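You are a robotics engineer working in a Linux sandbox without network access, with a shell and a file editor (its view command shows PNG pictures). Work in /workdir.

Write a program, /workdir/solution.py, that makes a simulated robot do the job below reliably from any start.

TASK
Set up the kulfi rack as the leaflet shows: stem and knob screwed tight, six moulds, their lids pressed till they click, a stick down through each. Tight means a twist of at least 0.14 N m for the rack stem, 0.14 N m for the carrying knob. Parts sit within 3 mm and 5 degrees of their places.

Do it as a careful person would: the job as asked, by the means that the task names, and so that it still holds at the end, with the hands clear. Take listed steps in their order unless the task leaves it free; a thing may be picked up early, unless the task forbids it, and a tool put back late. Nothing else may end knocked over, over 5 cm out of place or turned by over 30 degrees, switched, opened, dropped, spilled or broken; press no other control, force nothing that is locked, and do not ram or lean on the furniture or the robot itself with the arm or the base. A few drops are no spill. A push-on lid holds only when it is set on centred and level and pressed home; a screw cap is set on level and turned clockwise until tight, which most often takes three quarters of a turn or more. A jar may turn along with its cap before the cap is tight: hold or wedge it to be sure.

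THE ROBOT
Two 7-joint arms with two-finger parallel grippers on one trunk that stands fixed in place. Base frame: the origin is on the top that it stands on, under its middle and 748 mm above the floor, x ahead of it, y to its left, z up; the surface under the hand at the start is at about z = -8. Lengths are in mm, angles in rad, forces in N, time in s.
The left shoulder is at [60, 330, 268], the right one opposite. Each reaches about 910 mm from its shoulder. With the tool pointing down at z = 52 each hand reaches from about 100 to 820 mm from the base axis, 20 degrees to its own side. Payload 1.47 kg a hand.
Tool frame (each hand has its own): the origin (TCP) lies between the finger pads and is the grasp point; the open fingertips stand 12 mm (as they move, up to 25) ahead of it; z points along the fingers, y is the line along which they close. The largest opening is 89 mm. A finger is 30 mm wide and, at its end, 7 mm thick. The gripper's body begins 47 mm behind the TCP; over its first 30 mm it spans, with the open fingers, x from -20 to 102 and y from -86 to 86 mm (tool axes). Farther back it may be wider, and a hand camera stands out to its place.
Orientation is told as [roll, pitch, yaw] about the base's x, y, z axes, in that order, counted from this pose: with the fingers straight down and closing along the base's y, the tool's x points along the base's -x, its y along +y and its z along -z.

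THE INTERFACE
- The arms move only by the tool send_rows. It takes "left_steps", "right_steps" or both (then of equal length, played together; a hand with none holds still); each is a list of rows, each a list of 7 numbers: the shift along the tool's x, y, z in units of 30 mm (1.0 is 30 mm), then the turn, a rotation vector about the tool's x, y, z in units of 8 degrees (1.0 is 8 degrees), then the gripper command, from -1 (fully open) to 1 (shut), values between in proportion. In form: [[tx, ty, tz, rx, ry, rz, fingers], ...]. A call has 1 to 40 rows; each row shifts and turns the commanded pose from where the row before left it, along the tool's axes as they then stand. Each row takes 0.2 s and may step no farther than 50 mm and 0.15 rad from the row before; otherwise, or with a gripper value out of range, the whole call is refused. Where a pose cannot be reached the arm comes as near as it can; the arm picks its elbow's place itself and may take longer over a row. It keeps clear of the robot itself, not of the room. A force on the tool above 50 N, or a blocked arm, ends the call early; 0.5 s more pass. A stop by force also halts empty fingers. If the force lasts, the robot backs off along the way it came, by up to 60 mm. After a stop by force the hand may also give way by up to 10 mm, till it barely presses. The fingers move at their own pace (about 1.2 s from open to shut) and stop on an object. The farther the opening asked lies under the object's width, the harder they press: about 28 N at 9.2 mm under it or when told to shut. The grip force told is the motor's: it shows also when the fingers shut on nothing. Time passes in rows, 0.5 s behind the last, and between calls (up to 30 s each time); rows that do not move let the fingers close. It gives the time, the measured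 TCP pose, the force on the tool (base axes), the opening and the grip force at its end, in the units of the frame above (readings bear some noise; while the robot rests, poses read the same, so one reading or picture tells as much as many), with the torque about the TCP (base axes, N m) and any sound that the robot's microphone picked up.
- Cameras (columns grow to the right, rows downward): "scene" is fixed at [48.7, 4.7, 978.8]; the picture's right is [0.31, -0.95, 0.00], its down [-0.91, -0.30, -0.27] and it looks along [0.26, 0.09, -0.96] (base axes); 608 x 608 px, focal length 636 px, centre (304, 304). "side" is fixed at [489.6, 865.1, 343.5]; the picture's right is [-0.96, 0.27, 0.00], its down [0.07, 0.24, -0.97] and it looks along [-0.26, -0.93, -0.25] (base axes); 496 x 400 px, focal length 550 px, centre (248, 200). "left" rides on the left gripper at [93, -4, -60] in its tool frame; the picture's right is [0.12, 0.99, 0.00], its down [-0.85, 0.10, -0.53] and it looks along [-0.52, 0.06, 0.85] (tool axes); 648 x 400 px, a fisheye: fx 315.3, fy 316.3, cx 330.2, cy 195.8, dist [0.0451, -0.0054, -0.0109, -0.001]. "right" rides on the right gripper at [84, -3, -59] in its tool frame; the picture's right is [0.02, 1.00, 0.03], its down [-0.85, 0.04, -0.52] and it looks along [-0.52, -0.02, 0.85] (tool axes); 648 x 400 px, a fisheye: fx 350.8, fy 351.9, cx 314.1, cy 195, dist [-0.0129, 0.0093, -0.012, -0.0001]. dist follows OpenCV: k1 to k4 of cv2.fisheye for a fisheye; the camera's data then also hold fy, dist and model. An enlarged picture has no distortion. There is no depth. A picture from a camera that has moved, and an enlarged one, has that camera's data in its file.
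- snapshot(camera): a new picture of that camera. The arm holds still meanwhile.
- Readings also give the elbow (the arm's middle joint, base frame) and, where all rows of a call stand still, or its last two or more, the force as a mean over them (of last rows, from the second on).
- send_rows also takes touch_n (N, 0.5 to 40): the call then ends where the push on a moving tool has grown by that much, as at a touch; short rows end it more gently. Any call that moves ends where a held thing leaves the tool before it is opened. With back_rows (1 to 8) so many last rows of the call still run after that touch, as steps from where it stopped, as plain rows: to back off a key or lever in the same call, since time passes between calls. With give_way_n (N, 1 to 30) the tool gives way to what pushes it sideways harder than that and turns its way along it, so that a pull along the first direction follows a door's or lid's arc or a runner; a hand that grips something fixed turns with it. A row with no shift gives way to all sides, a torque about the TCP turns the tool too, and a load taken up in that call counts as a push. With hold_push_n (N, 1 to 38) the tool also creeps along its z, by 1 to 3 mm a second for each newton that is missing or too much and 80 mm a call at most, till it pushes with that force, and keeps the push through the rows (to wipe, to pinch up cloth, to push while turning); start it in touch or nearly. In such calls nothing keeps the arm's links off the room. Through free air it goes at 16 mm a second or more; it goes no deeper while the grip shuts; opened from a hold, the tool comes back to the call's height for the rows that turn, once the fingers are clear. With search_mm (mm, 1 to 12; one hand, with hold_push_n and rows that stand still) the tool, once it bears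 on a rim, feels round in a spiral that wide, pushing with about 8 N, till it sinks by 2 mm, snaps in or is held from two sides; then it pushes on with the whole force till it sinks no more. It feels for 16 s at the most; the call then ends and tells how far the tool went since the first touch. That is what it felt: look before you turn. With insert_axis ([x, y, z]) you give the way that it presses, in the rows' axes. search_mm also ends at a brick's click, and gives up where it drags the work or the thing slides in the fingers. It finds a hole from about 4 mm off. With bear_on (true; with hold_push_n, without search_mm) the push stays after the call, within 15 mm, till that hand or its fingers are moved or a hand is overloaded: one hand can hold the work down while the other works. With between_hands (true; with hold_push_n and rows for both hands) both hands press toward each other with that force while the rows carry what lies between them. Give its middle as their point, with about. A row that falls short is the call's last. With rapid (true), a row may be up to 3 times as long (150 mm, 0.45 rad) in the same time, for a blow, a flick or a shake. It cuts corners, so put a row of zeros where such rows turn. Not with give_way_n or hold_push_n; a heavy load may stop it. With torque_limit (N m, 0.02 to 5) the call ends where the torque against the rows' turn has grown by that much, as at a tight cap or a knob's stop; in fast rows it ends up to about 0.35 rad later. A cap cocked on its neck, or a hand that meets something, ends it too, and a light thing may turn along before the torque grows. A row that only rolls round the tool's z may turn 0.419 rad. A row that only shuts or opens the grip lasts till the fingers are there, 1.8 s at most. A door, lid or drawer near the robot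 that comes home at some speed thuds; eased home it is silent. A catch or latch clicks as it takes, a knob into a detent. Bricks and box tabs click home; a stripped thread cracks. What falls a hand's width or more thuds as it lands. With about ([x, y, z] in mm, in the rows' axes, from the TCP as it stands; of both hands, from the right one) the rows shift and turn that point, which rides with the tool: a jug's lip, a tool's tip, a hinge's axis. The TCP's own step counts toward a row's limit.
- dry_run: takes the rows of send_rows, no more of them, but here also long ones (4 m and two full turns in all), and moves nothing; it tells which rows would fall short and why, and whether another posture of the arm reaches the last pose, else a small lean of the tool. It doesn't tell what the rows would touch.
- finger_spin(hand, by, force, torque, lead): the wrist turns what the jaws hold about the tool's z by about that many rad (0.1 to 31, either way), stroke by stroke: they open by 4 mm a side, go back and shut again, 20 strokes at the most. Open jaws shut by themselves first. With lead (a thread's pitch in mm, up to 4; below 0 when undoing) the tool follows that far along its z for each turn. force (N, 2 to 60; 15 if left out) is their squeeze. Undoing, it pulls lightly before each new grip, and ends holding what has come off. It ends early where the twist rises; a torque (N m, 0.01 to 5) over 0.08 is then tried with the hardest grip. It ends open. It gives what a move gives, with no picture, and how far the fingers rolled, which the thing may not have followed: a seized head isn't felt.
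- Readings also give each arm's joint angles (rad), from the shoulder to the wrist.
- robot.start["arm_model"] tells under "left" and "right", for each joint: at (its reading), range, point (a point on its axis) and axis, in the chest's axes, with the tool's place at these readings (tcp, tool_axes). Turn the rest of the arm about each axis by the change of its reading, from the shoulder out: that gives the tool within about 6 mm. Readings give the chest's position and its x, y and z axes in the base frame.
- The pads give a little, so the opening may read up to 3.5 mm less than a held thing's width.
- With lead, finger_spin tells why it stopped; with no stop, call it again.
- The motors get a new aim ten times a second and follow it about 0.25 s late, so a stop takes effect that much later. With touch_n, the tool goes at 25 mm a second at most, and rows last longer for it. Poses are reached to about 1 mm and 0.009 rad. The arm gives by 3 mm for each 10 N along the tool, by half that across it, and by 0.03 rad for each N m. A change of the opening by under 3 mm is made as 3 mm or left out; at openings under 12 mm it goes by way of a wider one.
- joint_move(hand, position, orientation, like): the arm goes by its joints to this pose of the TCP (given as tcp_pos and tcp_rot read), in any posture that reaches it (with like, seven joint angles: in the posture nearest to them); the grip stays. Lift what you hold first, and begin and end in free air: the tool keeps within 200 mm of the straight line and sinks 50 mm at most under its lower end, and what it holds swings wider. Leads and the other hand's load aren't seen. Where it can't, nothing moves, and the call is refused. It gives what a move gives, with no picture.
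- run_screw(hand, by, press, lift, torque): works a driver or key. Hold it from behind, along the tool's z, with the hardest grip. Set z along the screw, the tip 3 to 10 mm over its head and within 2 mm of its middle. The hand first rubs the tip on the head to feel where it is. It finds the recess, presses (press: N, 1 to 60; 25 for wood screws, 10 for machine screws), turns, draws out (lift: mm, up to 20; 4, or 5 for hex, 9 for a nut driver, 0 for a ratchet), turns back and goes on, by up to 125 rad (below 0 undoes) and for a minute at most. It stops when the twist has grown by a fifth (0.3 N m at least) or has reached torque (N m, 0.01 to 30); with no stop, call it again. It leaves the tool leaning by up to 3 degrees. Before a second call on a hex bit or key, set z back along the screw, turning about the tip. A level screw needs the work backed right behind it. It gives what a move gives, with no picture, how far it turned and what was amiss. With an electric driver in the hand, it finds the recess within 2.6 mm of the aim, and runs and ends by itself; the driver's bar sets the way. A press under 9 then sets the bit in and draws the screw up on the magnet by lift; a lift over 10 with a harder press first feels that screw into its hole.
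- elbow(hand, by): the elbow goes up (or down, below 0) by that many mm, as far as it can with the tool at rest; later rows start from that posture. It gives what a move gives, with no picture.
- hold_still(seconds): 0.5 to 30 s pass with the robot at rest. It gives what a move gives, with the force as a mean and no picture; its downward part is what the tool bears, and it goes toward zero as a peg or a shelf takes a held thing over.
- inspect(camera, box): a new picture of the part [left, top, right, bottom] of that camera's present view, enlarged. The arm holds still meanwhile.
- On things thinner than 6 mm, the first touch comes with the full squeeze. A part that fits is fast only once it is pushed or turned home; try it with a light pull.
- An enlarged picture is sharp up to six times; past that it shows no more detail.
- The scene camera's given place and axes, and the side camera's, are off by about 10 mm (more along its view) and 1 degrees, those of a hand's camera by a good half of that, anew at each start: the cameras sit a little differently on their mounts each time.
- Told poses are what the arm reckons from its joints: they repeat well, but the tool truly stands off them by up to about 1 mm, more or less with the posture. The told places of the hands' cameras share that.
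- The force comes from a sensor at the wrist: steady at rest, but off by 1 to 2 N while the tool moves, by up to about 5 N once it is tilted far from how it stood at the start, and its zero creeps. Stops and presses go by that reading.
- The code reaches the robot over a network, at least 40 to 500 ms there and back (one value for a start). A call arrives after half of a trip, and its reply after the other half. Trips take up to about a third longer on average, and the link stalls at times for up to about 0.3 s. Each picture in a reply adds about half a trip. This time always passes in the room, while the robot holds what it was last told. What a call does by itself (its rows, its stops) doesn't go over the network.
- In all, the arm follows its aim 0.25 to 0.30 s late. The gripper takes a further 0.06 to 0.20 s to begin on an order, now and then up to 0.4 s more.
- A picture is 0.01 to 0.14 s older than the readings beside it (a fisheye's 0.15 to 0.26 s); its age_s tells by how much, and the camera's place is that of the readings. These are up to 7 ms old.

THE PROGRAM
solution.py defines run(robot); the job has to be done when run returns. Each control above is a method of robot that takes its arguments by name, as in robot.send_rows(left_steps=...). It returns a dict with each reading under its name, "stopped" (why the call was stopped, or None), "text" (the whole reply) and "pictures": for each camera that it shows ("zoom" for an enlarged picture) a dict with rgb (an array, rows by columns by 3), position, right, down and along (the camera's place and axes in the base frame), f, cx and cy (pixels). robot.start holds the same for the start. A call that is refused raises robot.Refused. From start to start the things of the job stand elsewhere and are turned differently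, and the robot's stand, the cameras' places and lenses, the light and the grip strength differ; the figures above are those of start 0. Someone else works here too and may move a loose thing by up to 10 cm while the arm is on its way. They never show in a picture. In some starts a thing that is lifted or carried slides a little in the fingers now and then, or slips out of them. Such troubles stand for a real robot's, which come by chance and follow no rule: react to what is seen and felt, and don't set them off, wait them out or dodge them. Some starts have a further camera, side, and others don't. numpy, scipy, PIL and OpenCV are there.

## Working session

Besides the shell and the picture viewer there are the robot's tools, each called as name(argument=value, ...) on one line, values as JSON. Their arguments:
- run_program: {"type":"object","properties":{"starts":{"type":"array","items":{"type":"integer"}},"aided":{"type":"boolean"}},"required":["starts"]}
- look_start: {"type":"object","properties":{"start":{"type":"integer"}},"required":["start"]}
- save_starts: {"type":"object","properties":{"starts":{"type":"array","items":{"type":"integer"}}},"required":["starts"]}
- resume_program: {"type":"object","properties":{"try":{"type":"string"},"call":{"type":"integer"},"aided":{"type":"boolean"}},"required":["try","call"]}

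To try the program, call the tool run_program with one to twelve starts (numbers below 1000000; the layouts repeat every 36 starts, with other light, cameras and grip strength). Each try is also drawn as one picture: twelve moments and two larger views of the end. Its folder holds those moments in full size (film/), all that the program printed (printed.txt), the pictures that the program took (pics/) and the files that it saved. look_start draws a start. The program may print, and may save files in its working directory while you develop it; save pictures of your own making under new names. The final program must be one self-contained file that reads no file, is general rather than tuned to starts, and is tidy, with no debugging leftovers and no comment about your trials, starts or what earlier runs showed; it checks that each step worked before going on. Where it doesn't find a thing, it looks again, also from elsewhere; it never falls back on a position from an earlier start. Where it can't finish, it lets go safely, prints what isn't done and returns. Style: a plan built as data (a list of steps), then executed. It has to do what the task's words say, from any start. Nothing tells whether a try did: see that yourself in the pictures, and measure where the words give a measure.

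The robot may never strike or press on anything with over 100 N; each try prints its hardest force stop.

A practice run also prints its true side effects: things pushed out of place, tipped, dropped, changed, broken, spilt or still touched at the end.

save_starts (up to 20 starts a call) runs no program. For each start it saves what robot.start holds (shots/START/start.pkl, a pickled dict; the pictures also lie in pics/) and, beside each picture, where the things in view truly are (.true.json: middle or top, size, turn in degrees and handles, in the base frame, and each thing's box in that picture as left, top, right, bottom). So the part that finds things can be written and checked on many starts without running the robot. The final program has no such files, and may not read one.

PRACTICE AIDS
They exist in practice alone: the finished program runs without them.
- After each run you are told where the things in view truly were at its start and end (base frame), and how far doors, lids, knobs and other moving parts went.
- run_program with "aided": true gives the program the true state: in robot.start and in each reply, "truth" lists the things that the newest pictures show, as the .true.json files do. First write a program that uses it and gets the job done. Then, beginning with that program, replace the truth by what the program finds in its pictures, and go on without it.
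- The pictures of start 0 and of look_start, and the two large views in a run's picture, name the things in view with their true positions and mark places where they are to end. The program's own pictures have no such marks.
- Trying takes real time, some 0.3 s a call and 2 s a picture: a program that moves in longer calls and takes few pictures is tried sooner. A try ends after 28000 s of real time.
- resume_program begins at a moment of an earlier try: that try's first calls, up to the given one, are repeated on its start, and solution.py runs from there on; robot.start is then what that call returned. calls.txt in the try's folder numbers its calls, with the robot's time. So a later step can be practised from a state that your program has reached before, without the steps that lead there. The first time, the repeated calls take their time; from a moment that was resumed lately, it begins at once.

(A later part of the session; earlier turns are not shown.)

```bash
cd /workdir && wc -l src/* && cat src/a_geom.py src/d_arm.py
```

```text
    89 src/a_geom.py
   205 src/b_view.py
   281 src/c_shapes.py
   138 src/d_arm.py
   163 src/e_hand.py
   346 src/f_world.py
   279 src/g_find.py
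   201 src/h_scout.py
   177 src/i_handle.py
   292 src/j_assemble.py
    69 src/z_run.py
  2240 total
import itertools
from dataclasses import dataclass, field, replace
from functools import partial

import cv2
import numpy as np
from scipy.spatial.transform import Rotation

# ---------------------------------------------------------------- geometry

EX, EY, EZ = np.eye(3)
TOOL_ZERO = np.diag([-1.0, 1.0, -1.0])
HANDS = ("left", "right")


def norm(v):
    return np.linalg.norm(v, axis=-1)


def unit(v):
    v = np.asarray(v, float)
    return v / np.maximum(norm(v), 1e-9)[..., None]


def wrap(angle):
    return (angle + np.pi) % (2 * np.pi) - np.pi


def heading(angle):
    """Level unit vector(s) at an angle from x."""
    return np.stack([np.cos(angle), np.sin(angle), np.zeros_like(angle)], -1)


def angle_between(a, b):
    return float(np.arccos(np.clip(unit(a) @ unit(b), -1, 1)))


def frame(axes=np.eye(3), origin=(0, 0, 0)):
    pose = np.eye(4)
    pose[:3, :3], pose[:3, 3] = axes, origin
    return pose


def shift(vector):
    return frame(origin=vector)


def turn(rotvec):
    return frame(cv2.Rodrigues(np.array(rotvec, float))[0])


def nudge(x):
    """Pose(s) from three shifts and a rotation vector."""
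    x = np.array(x, float)
    poses = np.tile(np.eye(4), (*x.shape[:-1], 1, 1))
    poses[..., :3, :3], poses[..., :3, 3] = Rotation.from_rotvec(x[..., 3:6]).as_matrix(), x[..., :3]
    return poses


def rotvec(pose):
    return Rotation.from_matrix(pose[..., :3, :3]).as_rotvec()


def inverse(pose):
    return np.linalg.inv(pose)


def carry(pose, points):
    return np.asarray(points, float) @ pose[:3, :3].T + pose[:3, 3]


def placed(poses, points):
    """Points, or the centres of balls, as they stand with each of some poses."""
    return np.swapaxes(poses[..., :3, :3] @ points[:, :3].T + poses[..., :3, 3:], -1, -2)


def onto(pose, goal):
    """The motion of least turn that lays a frame's origin and z on those of another."""
    hinge = unit(np.cross(pose[:3, 2], goal[:3, 2]))
    return shift(goal[:3, 3]) @ turn(hinge * angle_between(pose[:3, 2], goal[:3, 2])) @ shift(-pose[:3, 3])


def about(axes, x):
    """The motion that a nudge makes when it is given in a frame's axes."""
    return axes @ nudge(x) @ inverse(axes)


def sized(pose, scale):
    return pose @ np.diag([scale, scale, scale, 1.0])


# ---------------------------------------------------------------- arms

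FULL_OPENING, FINGER_WIDTH = 89.0, 30.0
ELBOW_RANGE = 0.72, 3.0     # an arm that is stretched or folded farther swings its elbow by itself
# Balls that cover an arm with its joints at zero: link, then x, y (inward), z from the shoulder, and radius.
ARM_BALLS = np.array([
    (1, 0, 0, -95, 52), (1, 0, 65, -50, 48), (1, 0, 75, 0, 52), (2, 0, 0, 0, 52), (2, 0, 0, 70, 52),
    (2, 0, 0, 140, 54), (3, 0, 0, 190, 52), (3, 25, -60, 240, 52), (3, 52, -80, 293, 56), (4, 52, 0, 293, 52),
    (4, -25, 0, 380, 52), (4, -25, 0, 450, 50), (5, -25, 0, 495, 46), (5, -25, -55, 535, 36),
    (5, -25, -80, 580, 36), (5, -25, -70, 635, 50), (6, -25, 0, 635, 48), (6, -101, 0, 630, 46),
    (6, -101, 0, 690, 42), (6, -101, 0, 740, 40)], float)


def fingertip(opening):
    """How far the fingertips stand ahead of the TCP; the fingers swing on parallel links."""
    return np.sqrt(55.0 ** 2 - (opening / 2 - 9) ** 2) - 30


def kept_above(pose, opening, floor):
    """A tool pose moved till the fingertips stay above a height: across the pads as far as they allow, then up."""
    lack = max(0, floor - pose[2, 3] - pose[2, 2] * fingertip(opening) + abs(pose[2, 0]) * FINGER_WIDTH / 2)
    across = np.clip(lack / pose[2, 0], -11, 11) if abs(pose[2, 0]) > 0.3 else 0.0
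    return shift(EZ * (lack - across * pose[2, 0])) @ pose @ shift(EX * across)


def hand_balls(opening, camera):
    """Balls (x, y, z, radius) in the tool frame that cover the gripper and its camera."""
    half, tip = opening / 2, fingertip(opening)
    finger = [(x, half + 3.5, tip - back, 4) for x in (-12, -6, 0, 6, 12) for back in (3.5, 10, 17, 24, 32)]
    finger += [(x, half + 10, tip - back, 5) for x in (-4, 4) for back in (14, 22, 30)]
    finger += [(x, half + out, tip - back, radius) for x in (-6, 6)
               for out, back, radius in ((7, 38, 9), (14, 49, 11), (27, 61, 11))]
    finger += [(0, 0.6 * half + 45, tip - 70 - 0.2 * half, 16), (0, 0.3 * half + 42, -74 - 0.4 * half, 14),
               (0, 28, -72, 28), (0, 24, -100, 32), (0, 16, -130, 36), (-13, 38, -58, 14), (13, 38, -58, 14)]
    finger += [(-50, 7, z, 12) for z in (-88, -99, -110)]
    body = [(0, 0, -70, 28), (0, 0, -100, 34), (0, 0, -135, 38), (*(camera + (7, 0, -12)), 21)]
    body += [(*(share * (camera + (0, 0, -25)) + (1 - share) * np.array([35, 0, -120])), 10)
             for share in (0.2, 0.45, 0.7)]
    return np.vstack([finger, np.array(finger) * (1, -1, 1, 1), body])


class Arm:
    """Kinematics of one arm; all methods take many postures at once."""

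    def __init__(self, start, hand):
        model = start["arm_model"][hand]
        chest = frame(np.array(start["chest axes"]).T, start["chest position"])
        self.side = 1 if hand == "right" else -1
        self.told_at = np.array(model["at"])
        self.low, self.high = np.array(model["range"]).T
        self.low[3], self.high[3] = ELBOW_RANGE
        self.points = carry(chest, model["point"])
        self.axes = unit(np.array(model["axis"]) @ chest[:3, :3].T)
        self.shoulder = self.points[0]
        self.told_tool = chest @ frame(np.array(model["tool_axes"]).T, model["tcp"])
        self.twists = np.zeros((7, 4, 4))
        for twist, axis, point in zip(self.twists, self.axes, self.points):
            twist[:3, :3], twist[:3, 3] = np.cross(np.eye(3), axis), np.cross(point, axis)
        self.ball_links, self.ball_radii = ARM_BALLS[:, 0].astype(int), ARM_BALLS[:, 4]
        upright = np.c_[self.shoulder + ARM_BALLS[:, 1:4] * (1, self.side, 1), np.ones(len(ARM_BALLS))]
        self.ball_places = inverse(self.links(np.zeros(7))[self.ball_links - 1]) @ upright[..., None]

    def links(self, q):
        angle = (q - self.told_at)[..., None, None]
        links = np.eye(4) + np.sin(angle) * self.twists + (1 - np.cos(angle)) * (self.twists @ self.twists)
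        for k in range(1, 7):
            links[..., k, :, :] = links[..., k - 1, :, :] @ links[..., k, :, :]
        return links

    def tool(self, q):
        return self.links(q)[..., 6, :, :] @ self.told_tool

    def balls(self, q):
        return (self.links(q)[..., self.ball_links - 1, :, :] @ self.ball_places)[..., :3, 0]

    def leeway(self, q):
        """The least angle that is left to any joint."""
        return np.minimum(q - self.low, self.high - q).min(-1)

    def solve(self, goals, q, rounds):
        """Least-motion inverse kinematics from postures q; gives the postures and which of them arrived."""
        q = np.array(q, float)
        for _ in range(rounds):
            links = self.links(q)
            tool = links[:, 6] @ self.told_tool
            error = np.c_[(goals[:, :3, 3] - tool[:, :3, 3]) / 400,
                          0.5 * np.cross(tool[:, :3, :3], goals[:, :3, :3], axis=1).sum(2)]
            axes = (links[..., :3, :3] @ self.axes[..., None])[..., 0]
            points = (links[..., :3, :3] @ self.points[..., None])[..., 0] + links[..., :3, 3]
            slopes = np.concatenate([np.cross(axes, tool[:, None, :3, 3] - points) / 400, axes], 2)
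            damping = (1e-5 + 0.05 * norm(error) ** 2)[:, None, None] * np.eye(6)
            step = (slopes @ np.linalg.solve(slopes.transpose(0, 2, 1) @ slopes + damping, error[..., None]))[..., 0]
            q += step / np.maximum(1, np.abs(step).max(1, keepdims=True) / 0.5)
        offset = inverse(goals) @ self.tool(q)
        return q, (norm(offset[:, :3, 3]) < 1) & (np.trace(offset, axis1=1, axis2=2) > 3.999)

    def postures(self, goals, styles):
        """For each goal pose and each (elbow swing, forearm roll) style, a posture and whether it arrives."""
        goals = np.repeat(goals, len(styles), 0)
        swing, roll = np.tile(styles, (len(goals) // len(styles), 1)).T
        wrist = goals[:, :3, 3] - 250 * goals[:, :3, 2] - self.shoulder
        q = np.zeros((len(goals), 7))
        q[:, 0] = self.side * np.arctan2(wrist[:, 1], wrist[:, 0]) - swing
        q[:, 1] = np.interp(norm(wrist[:, :2]), (100, 400, 700), (-0.9, -0.3, 0.9))
        q[:, 2], q[:, 4], q[:, 5] = swing, roll, 1.1 * np.cos(roll)
        q[:, 3] = np.interp(norm(wrist), (150, 700), (2.8, 1.0))
        spin = inverse(self.tool(q)) @ goals
        q[:, 6] = self.side * np.arctan2(spin[:, 1, 0] - spin[:, 0, 1], spin[:, 0, 0] + spin[:, 1, 1])
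        q, arrived = self.solve(goals, q, 14)
        return np.where(np.arange(7) == 3, q, wrap(q)), arrived


def between(begin, end, shares):
    """Poses along the straight way from one pose to another."""
    poses = np.tile(begin, (len(shares), 1, 1))
    poses[:, :3, :3] @= Rotation.from_rotvec(np.outer(shares, rotvec(inverse(begin) @ end))).as_matrix()
    poses[:, :3, 3] += np.outer(shares, end[:3, 3] - begin[:3, 3])
    return poses


def gap_to_solids(centres, radii, solids, enough=60.0):
    """The least gap between each set of balls and the solids, up to enough."""
    gaps = np.full(centres.shape[:-2], enough)
    middles = centres.mean(-2)
    spans = (norm(centres - middles[..., None, :]) + radii).max(-1)
    for solid in solids:
        near = solid.distance(middles) - spans < gaps
        if near.any():
            gaps[near] = np.minimum(gaps[near], (solid.distance(centres[near]) - radii).min(-1))
    return gaps


def gap_to_balls(centres, radii, others, other_radii):
    squares = ((centres ** 2).sum(-1)[..., None] + (others ** 2).sum(-1)[..., None, :]
               - 2 * centres @ np.swapaxes(others, -1, -2))
    return (np.sqrt(np.maximum(squares, 0)) - radii[:, None] - other_radii).min((-1, -2))
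```

```bash
cd /workdir && cat src/e_hand.py src/f_world.py
```

```text
# ---------------------------------------------------------------- hands

ROW_SHIFT, ROW_TURN = 30.0, np.radians(8)


class Trouble(Exception):
    """Something didn't go as planned."""


class NoWay(Trouble):
    """A move can't be made."""


class Link:
    """The robot's controls and its newest readings."""

    def __init__(self, robot):
        self.robot, self.readings = robot, robot.start
        self.clicks = 0     # how many have been heard so far

    def call(self, control, **arguments):
        plain = {name: np.asarray(value).tolist() for name, value in arguments.items()}
        try:
            reply = getattr(self.robot, control)(**plain)
        except self.robot.Refused as refusal:
            raise NoWay(f"{control} was refused: {refusal}") from None
        if "left_tcp_pos" in reply:
            self.readings = reply
        self.clicks += any(text.startswith("heard") and ("snap" in text or "click" in text)
                           for text in reply["text"].splitlines())
        return reply

    def snapshot(self, camera):
        return self.call("snapshot", camera=camera)["pictures"][camera]

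    def enlarge(self, camera, size, pixels):
        """An enlarged picture of the square round some pixels."""
        middle = np.clip((pixels.min(0) + pixels.max(0)) / 2, 0, size)
        half = max(np.ptp(pixels, axis=0).max() / 2, size.max() / 12)
        corners = np.clip([middle - half, middle + half], 0, size)
        return self.call("inspect", camera=camera, box=corners.ravel().astype(int))["pictures"]["zoom"]


class Hand:
    """An arm with its gripper and camera."""

    def __init__(self, link, name):
        self.link, self.name, self.arm = link, name, Arm(link.readings, name)
        self.wide = View(link.readings["pictures"][name])
        self.mount = inverse(self.pose) @ self.wide.told
        self.correction = np.eye(4)
        self.opening = self.width
        self.parked = self.joints
        self.held = None    # a Part whose pose is in the tool's frame

    def reading(self, key):
        return np.array(self.link.readings[f"{self.name}_{key}"], float)

    @property
    def pose(self):
        axes = Rotation.from_euler("xyz", self.reading("tcp_rot")).as_matrix() @ TOOL_ZERO
        return frame(axes, self.reading("tcp_pos"))

    @property
    def joints(self):
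        return self.reading("joint angles")

    @property
    def width(self):
        return float(np.clip(self.reading("width"), 0, FULL_OPENING))

    @property
    def twist(self):
        """The torque against a clockwise turn of the tool."""
        return -float(self.reading("ft_torque") @ self.pose[:3, 2])

    @property
    def load(self):
        """The held part in the base frame."""
        return self.held.moved(self.pose)

    @property
    def camera(self):
        return self.mount @ self.correction

    @property
    def eye(self):
        return carry(self.pose, self.camera[:3, 3])

    def spans(self, part):
        """Whether the shut fingers stand as far apart as a part is wide."""
        return 0.75 * part.width - 2 < self.width < part.width + 3

    def balls(self, *openings):
        return np.unique(np.vstack([hand_balls(opening, self.mount[:3, 3]) for opening in openings]), axis=0)

    def palm(self):
        """The balls of the gripper's body and camera."""
        balls = self.balls(FULL_OPENING)
        return balls[balls[:, 3] > 20]

    def fingers(self):
        """The fingers as solids, for telling what they hide."""
        half, tip = self.width / 2, fingertip(self.width)
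        return [box(self.pose @ turn(EZ * side), (-15, half, tip - back), (15, half + out, tip - front))
                for side in (0, np.pi) for out, back, front in ((8, 40, 0), (14, 40, 10), (38, 90, 40))]

    def send(self, steps, **options):
        """Play steps of (shift in mm, rotation vector in rad) in the tool's axes."""
        rows = np.c_[np.array(steps) / np.repeat([ROW_SHIFT, ROW_TURN], 3),
                     np.full(len(steps), 1 - 2 * self.opening / FULL_OPENING)]
        return self.link.call("send_rows", **{f"{self.name}_steps": rows}, **options)

    def steps_to(self, goal, stride):
        offset = inverse(self.pose) @ goal
        count = int(np.clip(np.ceil(max(norm(offset[:3, 3]) / stride, norm(rotvec(offset)) / 0.12)), 1, 40))
        poses = between(self.pose, goal, np.linspace(0, 1, count + 1))
        steps = inverse(poses[:-1]) @ poses[1:]
        return np.c_[steps[:, :3, 3], rotvec(steps)]

    def short_of(self, goal):
        return float(norm(goal[:3, 3] - self.pose[:3, 3]))

    def move(self, goal, tolerance=3.0, stride=40.0):
        """Go straight through free air."""
        for _ in range(3):
            stopped = self.send(self.steps_to(goal, stride))["stopped"]
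            if stopped:
                raise Trouble(stopped)
            if self.short_of(goal) < tolerance:
                return
        if self.short_of(goal) > tolerance + 2:
            raise NoWay("the arm fell short")

    def feel(self, goal, force, stride=4.0):
        """Go straight and slowly, till the goal or a touch of that force; tells whether it was stopped."""
        return bool(self.send(self.steps_to(goal, stride), touch_n=force)["stopped"])

    def swing(self, pose, joints):
        """Go by the joints."""
        angles = Rotation.from_matrix(pose[:3, :3] @ TOOL_ZERO).as_euler("xyz")
        reply = self.link.call("joint_move", hand=self.name, position=pose[:3, 3], orientation=angles, like=joints)
        if reply["stopped"]:
            raise Trouble(reply["stopped"])

    def grip(self, opening):
        opening = min(opening, FULL_OPENING)
        if abs(opening - self.opening) > 1:
            self.opening = opening
            self.send(np.zeros((1, 6)))

    def settle(self):
        self.link.call("hold_still", seconds=0.5)

    def look(self, points=None, border=0.0):
        """A picture from the resting hand, enlarged round the points if any are given."""
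        if points is None:
            return View(self.link.snapshot(self.name), self.correction, self.fingers())
        local = carry(inverse(self.pose @ self.camera), points)
        pixels = self.wide.lens(np.vstack([local - (border, border, 0), local + (border, border, 0)]))
        return View(self.link.enlarge(self.name, self.wide.size, pixels), self.correction, self.fingers())


# ---------------------------------------------------------------- the room

SHOULDERS = (shift((60, 330, 0)), shift((60, -330, 0)))
ROBOT_BODY = [*(post(np.eye(4), *piece) for piece in ((57, -20, 55), (45, 55, 85), (22, 85, 130), (44, 130, 1400))),
              box(np.eye(4), (-95, -28, 78), (72, 28, 115)),
              *(post(foot, radius, 0, top) for foot in SHOULDERS for radius, top in ((66, 11), (52, 150)))]


class World:
    """What is known of the table. The mat's pose is the middle of its top, with x away from the robot."""

    def __init__(self):
        self.mat = self.mat_half = None
        self.leaflet_span = -310, 310
        self.rack = None
        self.loose = []
        self.surveyed = False

    @property
    def scale(self):
        return self.rack.scale

    @property
    def leaflet(self):
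        """The frame of the leaflet, which leans back behind the mat; z runs up the sheet."""
        return self.mat @ shift((195, 0, -MAT_THICKNESS)) @ turn(EY * np.radians(29.5))

    def inside_mat(self, points):
        """How far points lie within the mat's edge; below zero off the mat."""
        return (self.mat_half - np.abs(carry(inverse(self.mat), points)[..., :2])).min(-1)

    def ground(self, points):
        return self.mat[2, 3] - MAT_THICKNESS * (self.inside_mat(points) < 0)

    def floor(self):
        """The mat, the table and the plates that the arms stand on."""
        return [box(self.mat, (*-self.mat_half, -50), (*self.mat_half, 0)),
                box(self.mat, (-2000, -2000, -500), (2000, 2000, -MAT_THICKNESS)),
                *(box(foot, (-81, -81, -20), (81, 81, 0)) for foot in SHOULDERS)]

    def fixtures(self):
        """The robot's body, the two walls, the things on the next table, and the leaflet."""
        right, left = self.leaflet_span
        return ROBOT_BODY + [box(self.mat, (-2000, -1200, -500), (2000, -610, 2000)),
                             box(self.mat, (400, -2000, -500), (1000, 2000, 2000)),
                             box(self.mat, (-2000, 640, -500), (2000, 2000, 200)),
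                             box(self.leaflet, (-10, right, -80), (200, left, 350))]

    def things(self, *without):
        return [solid for thing in filter(None, [self.rack, *self.loose]) if thing not in without
                for solid in thing.solids()]

    def obstacles(self):
        """The kit as solids; till it has been surveyed, all the space in which it may stand."""
        if self.surveyed:
            return self.things()
        return [box(self.mat, (x, -2000, -50), (2000, 2000, top)) for x, top in ((-2000, 95), (50, 150))]

    def parts(self, kind):
        return [part for part in self.loose if part.kind == kind]

    def free_spots(self, part, reserved=()):
        """A few roomy places on the mat to which a part may be moved."""
        grid = carry(self.mat, [(x, y, 0) for x in range(-200, 201, 20) for y in range(-400, 401, 20)])
        grid = grid[self.inside_mat(grid) > 25 + part.shape.height / 2]
        solids = *self.fixtures(), *self.things(part), *reserved
        room = np.min([solid.distance(grid + 12 * EZ) for solid in solids], 0)
        spots = []
        for k in np.argsort(0.05 * np.abs(grid[:, 1]) - np.minimum(room, 110)):
            if room[k] > max(45, 20 + part.shape.height / 2) and all(norm(grid[k] - spot) > 80 for spot in spots):
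                spots.append(grid[k])
        return spots[:4]

    def footing(self, offsets=np.zeros(3)):
        """How far all of the rack's seats stand within the mat's edge, if it is shifted by some offsets."""
        seats = np.array([self.rack.member("mould", seat).pose[:3, 3] for seat in range(len(SEATS))])
        return self.inside_mat(offsets[..., None, :] + seats).min(-1)

    def room_for_rack(self):
        """A near place where the rack stands firmly on the mat, and the loose parts that are in its way."""
        centre, radius = self.rack.pose[:3, 3], PLATE_RADIUS * self.scale
        offsets = np.array([(x, y, 0) for x in range(-201, 202, 6) for y in range(-201, 202, 6)], float)
        movable = [part for part in self.loose if part.kind in ("mould", "lid")]
        fixed = self.fixtures() + self.things(self.rack, *movable)
        room = np.min([solid.distance(centre + offsets + 20 * EZ) for solid in fixed], 0)
        met = np.zeros((len(movable), len(offsets)), bool)
        for row, part in zip(met, movable):
            points = (part.hull() - centre) * (1, 1, 0)
            nearest = np.clip(points @ offsets.T / norm(offsets) ** 2, 0, 1)[..., None] * offsets
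            row[:] = norm(points[:, None] - nearest).min(0) < min(radius + 8, norm(points).min() - 0.5)
        k = np.argmin(norm(offsets) + 70 * met.sum(0) + 3 * np.maximum(radius + 60 - room, 0)
                      + 1e4 * (self.footing(offsets) < 3))
        return np.append((centre + offsets[k])[:2], self.mat[2, 3]), list(itertools.compress(movable, met[:, k]))

    def tops(self, place):
        """The heights at which something may lie on the rack or a block near a place."""
        carriers = [self.rack, *(self.rack.member(*fitted) for fitted in self.rack.fitted if fitted[0] in ("mould", "lid")),
                    *(part for part in self.loose if isinstance(part.shape, Block))]
        return {4 * round(thing.top[2] / 4) for thing in carriers
                if thing.solids()[0].distance(np.append(place[:2], thing.pose[2, 3] + 5)) < 35}

    def outlines(self, eye):
        """Points along the edges of all that is known."""
        under = self.mat @ shift(-EZ * MAT_THICKNESS)
        rim, _ = Block(tuple(self.mat_half), MAT_THICKNESS, "", ()).outline(carry(inverse(under), eye))
        return np.vstack([carry(under, rim), *(edge_points(thing, eye) for thing in (self.rack, *self.loose))])

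    def filled(self, fallen=False):
        """The solids that no other part can be in; one that has fallen may be among the rack's rings."""
        return self.fixtures() + self.things()[fallen:]

    def has_room(self, part, fallen=False):
        """Whether a part can be where it seems to be; one that has fallen may have pushed others a little aside."""
        core = 0.7 * part.hull() + 0.3 * part.middle if isinstance(part.shape, Shape) else part.middle
        return np.any([solid.distance(core) < 0 for solid in self.filled(fallen)], 0).mean() <= 0.3 * fallen

    def handiness(self, part):
        """How well a part's top can be got at: with room round it, high up, and toward the robot."""
        return min(60, *(solid.distance(part.top) for solid in self.filled())) + part.top @ (-0.1, 0, 0.5)

    def add(self, part):
        """Note a part; at first, a block is taken to be full till a look shows otherwise."""
        self.loose += [part] if self.surveyed else [part, *part.contents()]

    def standing_at(self, places):
        """The loose parts that stand where some others would."""
        return [part for part in self.loose if any(norm((part.pose - place.pose)[:3, 3]) < 8 and part.kind == place.kind
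                                                   for place in places)]


# ---------------------------------------------------------------- getting about

STYLES = np.array([(0, 0), (0.7, 0), (-0.7, 0), (1.4, 0), (-1.4, 0)])
SPINS = np.array([turn(EZ * angle) for angle in np.linspace(0, 2 * np.pi, 36, endpoint=False)])
LIFTS = np.arange(0, 281, 35)
# Postures to wait in; they turn the shoulder's bulge to the back, out of the other hand's way.
PARKING = np.array(list(itertools.product([1.8], (-0.5, -0.25, 0.25), np.linspace(-2.8, -1, 19), (1.6, 1.9, 2.2),
                                          [0], [1.4], (-2.4, -0.8, 0.8, 2.4))))
TRAVEL_GAP = 20.0
JOINT_WEIGHTS = np.array([20, 20, 14, 14, 12, 12, 5])


@dataclass
class Station:
    """A tool pose that a hand can reach in a straight line from a hover, and its posture at the hover."""
    hand: Hand
    pose: np.ndarray
    rise: np.ndarray
    joints: np.ndarray
    merit: float
    part: Part = None       # what is taken or left there
    opening: float = None   # how far the fingers have room to open

    @property
    def hover(self):
        return shift(self.rise) @ self.pose

    def withdraw(self):
        """Back the hand straight out, as far as the hover."""
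        way, here = unit(self.rise), self.hand.pose
        self.hand.move(shift(way * (way @ (self.hover - here)[:3, 3])) @ here, stride=20)


def best(stations):
    return max(filter(None, stations), key=lambda station: station.merit, default=None)


class Pilot:
    """Chooses postures and ways that keep clear of everything. One hand works while the other is parked."""

    def __init__(self, hands, world):
        self.hands, self.world = hands, world
        self.working = None
        self.shunned = []
        self.dice = np.random.default_rng(0)

    def other(self, hand):
        return self.hands[hand is self.hands[0]]

    def loaded_balls(self, hand):
        """The hand's balls as it is now, with what it holds."""
        if hand.held is None:
            return hand.balls(hand.width)
        hull = hand.held.hull()
        return np.vstack([hand.balls(hand.width), np.c_[hull, np.ones(len(hull))]])

    def arm_gaps(self, hand, q, balls):
        """For each posture, the least gap beyond a margin: of the arm to the room, and of the robot to itself."""
        world, arm, other = self.world, hand.arm, self.other(hand)
        own, radii, links = arm.balls(q), arm.ball_radii, arm.ball_links
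        room = gap_to_solids(own[:, 4:], radii[4:], world.floor() + world.fixtures() + world.obstacles())
        moving, sizes = np.hstack([own, placed(arm.tool(q), balls)]), np.r_[radii, balls[:, 3]]
        outer = np.r_[links >= 6, np.ones(len(balls), bool)]
        itself = gap_to_balls(moving[:, outer], sizes[outer], own[:, links <= 2], radii[links <= 2])
        far = other.balls(FULL_OPENING)
        far_centres = np.vstack([other.arm.balls(other.parked), placed(other.arm.tool(other.parked), far)])
        across = gap_to_balls(moving, sizes, far_centres, np.r_[radii, far[:, 3]])
        return np.minimum.reduce([room - 8, itself - 18, across - 24])

    def gaps(self, hand, q):
        world, balls = self.world, self.loaded_balls(hand)
        solids = world.floor() + world.fixtures() + world.obstacles()
        return np.minimum(self.arm_gaps(hand, q, balls),
                          gap_to_solids(placed(hand.arm.tool(q), balls), balls[:, 3], solids))

    def station(self, hand, poses, rise, balls, things, bonus=0.0, least_gap=1.0):
        """The best of some tool poses for a hand, each to be reached from a hover that lies off it by rise."""
        world, arm = self.world, hand.arm
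        way = np.linspace(0, 1, int(norm(rise) / 15) + 2)[:, None, None, None] * rise
        centres = placed(poses, balls)
        gaps = gap_to_solids(centres + way, balls[:, 3], world.fixtures() + things, least_gap + 8).min(0)
        fits = (gaps > least_gap) & (gap_to_solids(centres, balls[:, 3], world.floor()) > 0)
        choices = np.flatnonzero(fits & (norm(poses[:, :3, 3] - arm.shoulder) < 900))
        if not len(choices):
            return None
        low, arrived = arm.postures(poses[choices], STYLES)
        good = arrived & (arm.leeway(low) > 0.08)
        low, choices = low[good], np.repeat(choices, len(STYLES))[good]
        if not len(choices):
            return None
        high, arrived = arm.solve(shift(rise) @ poses[choices], low, 6)
        bulky = balls[balls[:, 3] > 10]
        room = np.minimum(self.arm_gaps(hand, low, bulky), self.arm_gaps(hand, high, bulky))
        leeway = np.minimum(arm.leeway(low), arm.leeway(high))
        merit = ((gaps + bonus)[choices] + 0.15 * room + 8 * np.minimum(leeway, 0.4)
                 - norm((high - hand.joints) * (2, 1, 1, 1, 1, 1, 0.6)) - 3 * (hand is not self.working)
                 - 0.7 * np.abs(high[:, 2]) - 6 * np.maximum(np.abs(high[:, 0]) - 1.7, 0))
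        for posture in self.shunned:
            merit -= 10 * np.exp(-(norm(high - posture) / 0.6) ** 2)
        good = arrived & (room > 5) & (leeway > 0.08) & (np.abs(high - low).max(1) < 0.9)
        return next((Station(hand, poses[choices[k]], rise, high[k], merit[k]) for k in np.argsort(-merit)
                     if good[k] and self.arm_gaps(hand, np.array([low[k], high[k]]), balls).min() > 0), None)

    def passable(self, hand, begin, end):
        """Whether the way by the joints is clear; near its ends it may be as close as they are."""
        q = np.linspace(begin, end, int(norm((end - begin) * JOINT_WEIGHTS)) + 6)
        poses = hand.arm.tool(q)
        places, tilts = poses[:, :3, 3], np.arccos(-0.999 * poses[:, 2, 2])
        if (norm(places - np.linspace(places[0], places[-1], len(q))).max() > 170
                or places[:, 2].min() < min(places[0, 2], places[-1, 2]) - 35
                or hand.held and tilts.max() > max(tilts[0], tilts[-1]) + 0.2):
            return False
        gaps = self.gaps(hand, q)
        near_ends = [gaps[k] - 1.5 + 0.1 * norm(places - places[k]) for k in (0, -1)]
        return bool(np.all(gaps > np.minimum(TRAVEL_GAP, np.minimum(*near_ends))))

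    def ladder(self, hand, q):
        """The postures straight above one, as far up as the way is free."""
        rungs = [q]
        for lift in LIFTS[1:]:
            found, arrived = hand.arm.solve((shift(EZ * lift) @ hand.arm.tool(q))[None], rungs[-1:], 4)
            if not arrived[0] or hand.arm.leeway(found[0]) < min(0.06, hand.arm.leeway(q) - 0.01):
                break
            rungs.append(found[0])
        gaps = self.gaps(hand, np.array(rungs))
        return rungs[:np.cumprod(gaps > min(gaps[0] - 1, 2)).sum()]

    def route(self, hand, *ladders):
        """A way from one ladder's foot to another's: how far up, the postures to go through, and how far down."""
        trees = [[(lift, [q]) for lift, q in zip(LIFTS, ladder)] for ladder in ladders]
        pairs = sorted(itertools.product(*trees), key=lambda pair: sum(lift + 100 * bool(lift) for lift, _ in pair))
        for (up, out), (down, back) in pairs:
            if self.passable(hand, out[0], back[0]):
                return up, out + back, down
        for spread in np.linspace(0.2, 0.8, 600):
            begin, end = (tree[self.dice.integers(len(tree))][1][-1] for tree in trees)
            q = begin + self.dice.random() * (end - begin) + spread * self.dice.normal(size=7)
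            if hand.arm.leeway(q) < 0.1 or self.gaps(hand, q[None])[0] < TRAVEL_GAP:
                continue
            grown = []
            for tree in trees:
                lift, path = min(tree, key=lambda branch: norm((branch[1][-1] - q) * JOINT_WEIGHTS))
                if self.passable(hand, path[-1], q):
                    tree.append((lift, path + [q]))
                    grown.append(tree[-1])
            if len(grown) == 2:
                (up, out), (down, back) = grown
                return up, out + back[-2::-1], down
        raise NoWay("no clear way was found")

    def swing(self, hand, pose, joints, splits=2):
        """Go by the joints; a move that is refused as a whole is tried in halves."""
        try:
            hand.swing(pose, joints)
        except NoWay:
            if not splits:
                raise
            halfway = (hand.joints + joints) / 2
            self.swing(hand, hand.arm.tool(halfway), halfway, splits - 1)
            self.swing(hand, pose, joints, splits - 1)

    def travel(self, hand, pose, joints):
        ladder = self.ladder(hand, joints)
        up, route, down = self.route(hand, self.ladder(hand, hand.joints), ladder)
        try:
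            if up:
                hand.move(shift(EZ * up) @ hand.pose)
        except NoWay:
            _, route, down = self.route(hand, [hand.joints], ladder)
        for stop in route[1:-1]:
            self.swing(hand, hand.arm.tool(stop), stop)
        self.swing(hand, shift(EZ * down) @ pose, route[-1])
        if down:
            hand.move(pose)

    def park(self):
        hand = self.working
        if hand is not None:
            self.travel(hand, hand.arm.tool(hand.parked), hand.parked)
        self.working = None

    def go(self, choose):
        """Take a hand to the hover of the station that choose gives, after parking the other hand."""
        self.shunned = []
        for _ in range(5):
            station = choose()
            if station is None:
                return None
            if station.hand is not self.working:
                self.park()
            self.working = station.hand
            try:
                self.travel(station.hand, station.hover, station.joints)
                return station
            except NoWay:
                self.shunned.append(station.joints)
        return None

    def choose_parking(self, hand):
        """Move a hand off to its own end of the mat, where it will wait from now on."""
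        aside = -hand.arm.side * carry(inverse(self.world.mat), hand.arm.tool(PARKING)[:, :3, 3])[:, 1]
        merit = (np.minimum(aside, 520) + 20 * np.minimum(self.gaps(hand, PARKING), 30)
                 - 8 * norm(PARKING - hand.joints) - 150 * PARKING[:, 1])
        self.travel(hand, hand.arm.tool(PARKING[merit.argmax()]), PARKING[merit.argmax()])
        hand.parked = hand.joints

    def lookout(self, hand, target, distance, slants, bearing=None):
        """A station from which a hand's camera faces a target, if it can at the first slant and from that bearing."""
        camera = frame(np.array([EY, EX, -EZ]).T * (-1, -1, 1), EZ * distance)
        poses = np.concatenate([shift(target) @ SPINS @ turn(EY * slant) @ camera for slant in slants])
        wish = np.zeros(len(SPINS)) if bearing is None else 12 * SPINS[:, :3, 0] @ heading(bearing)
        bonus = np.concatenate([wish - 4 * k for k in range(len(slants))])
        return self.station(hand, poses @ inverse(hand.camera), 0 * EZ, self.loaded_balls(hand),
                            self.world.obstacles(), bonus, 12)
```

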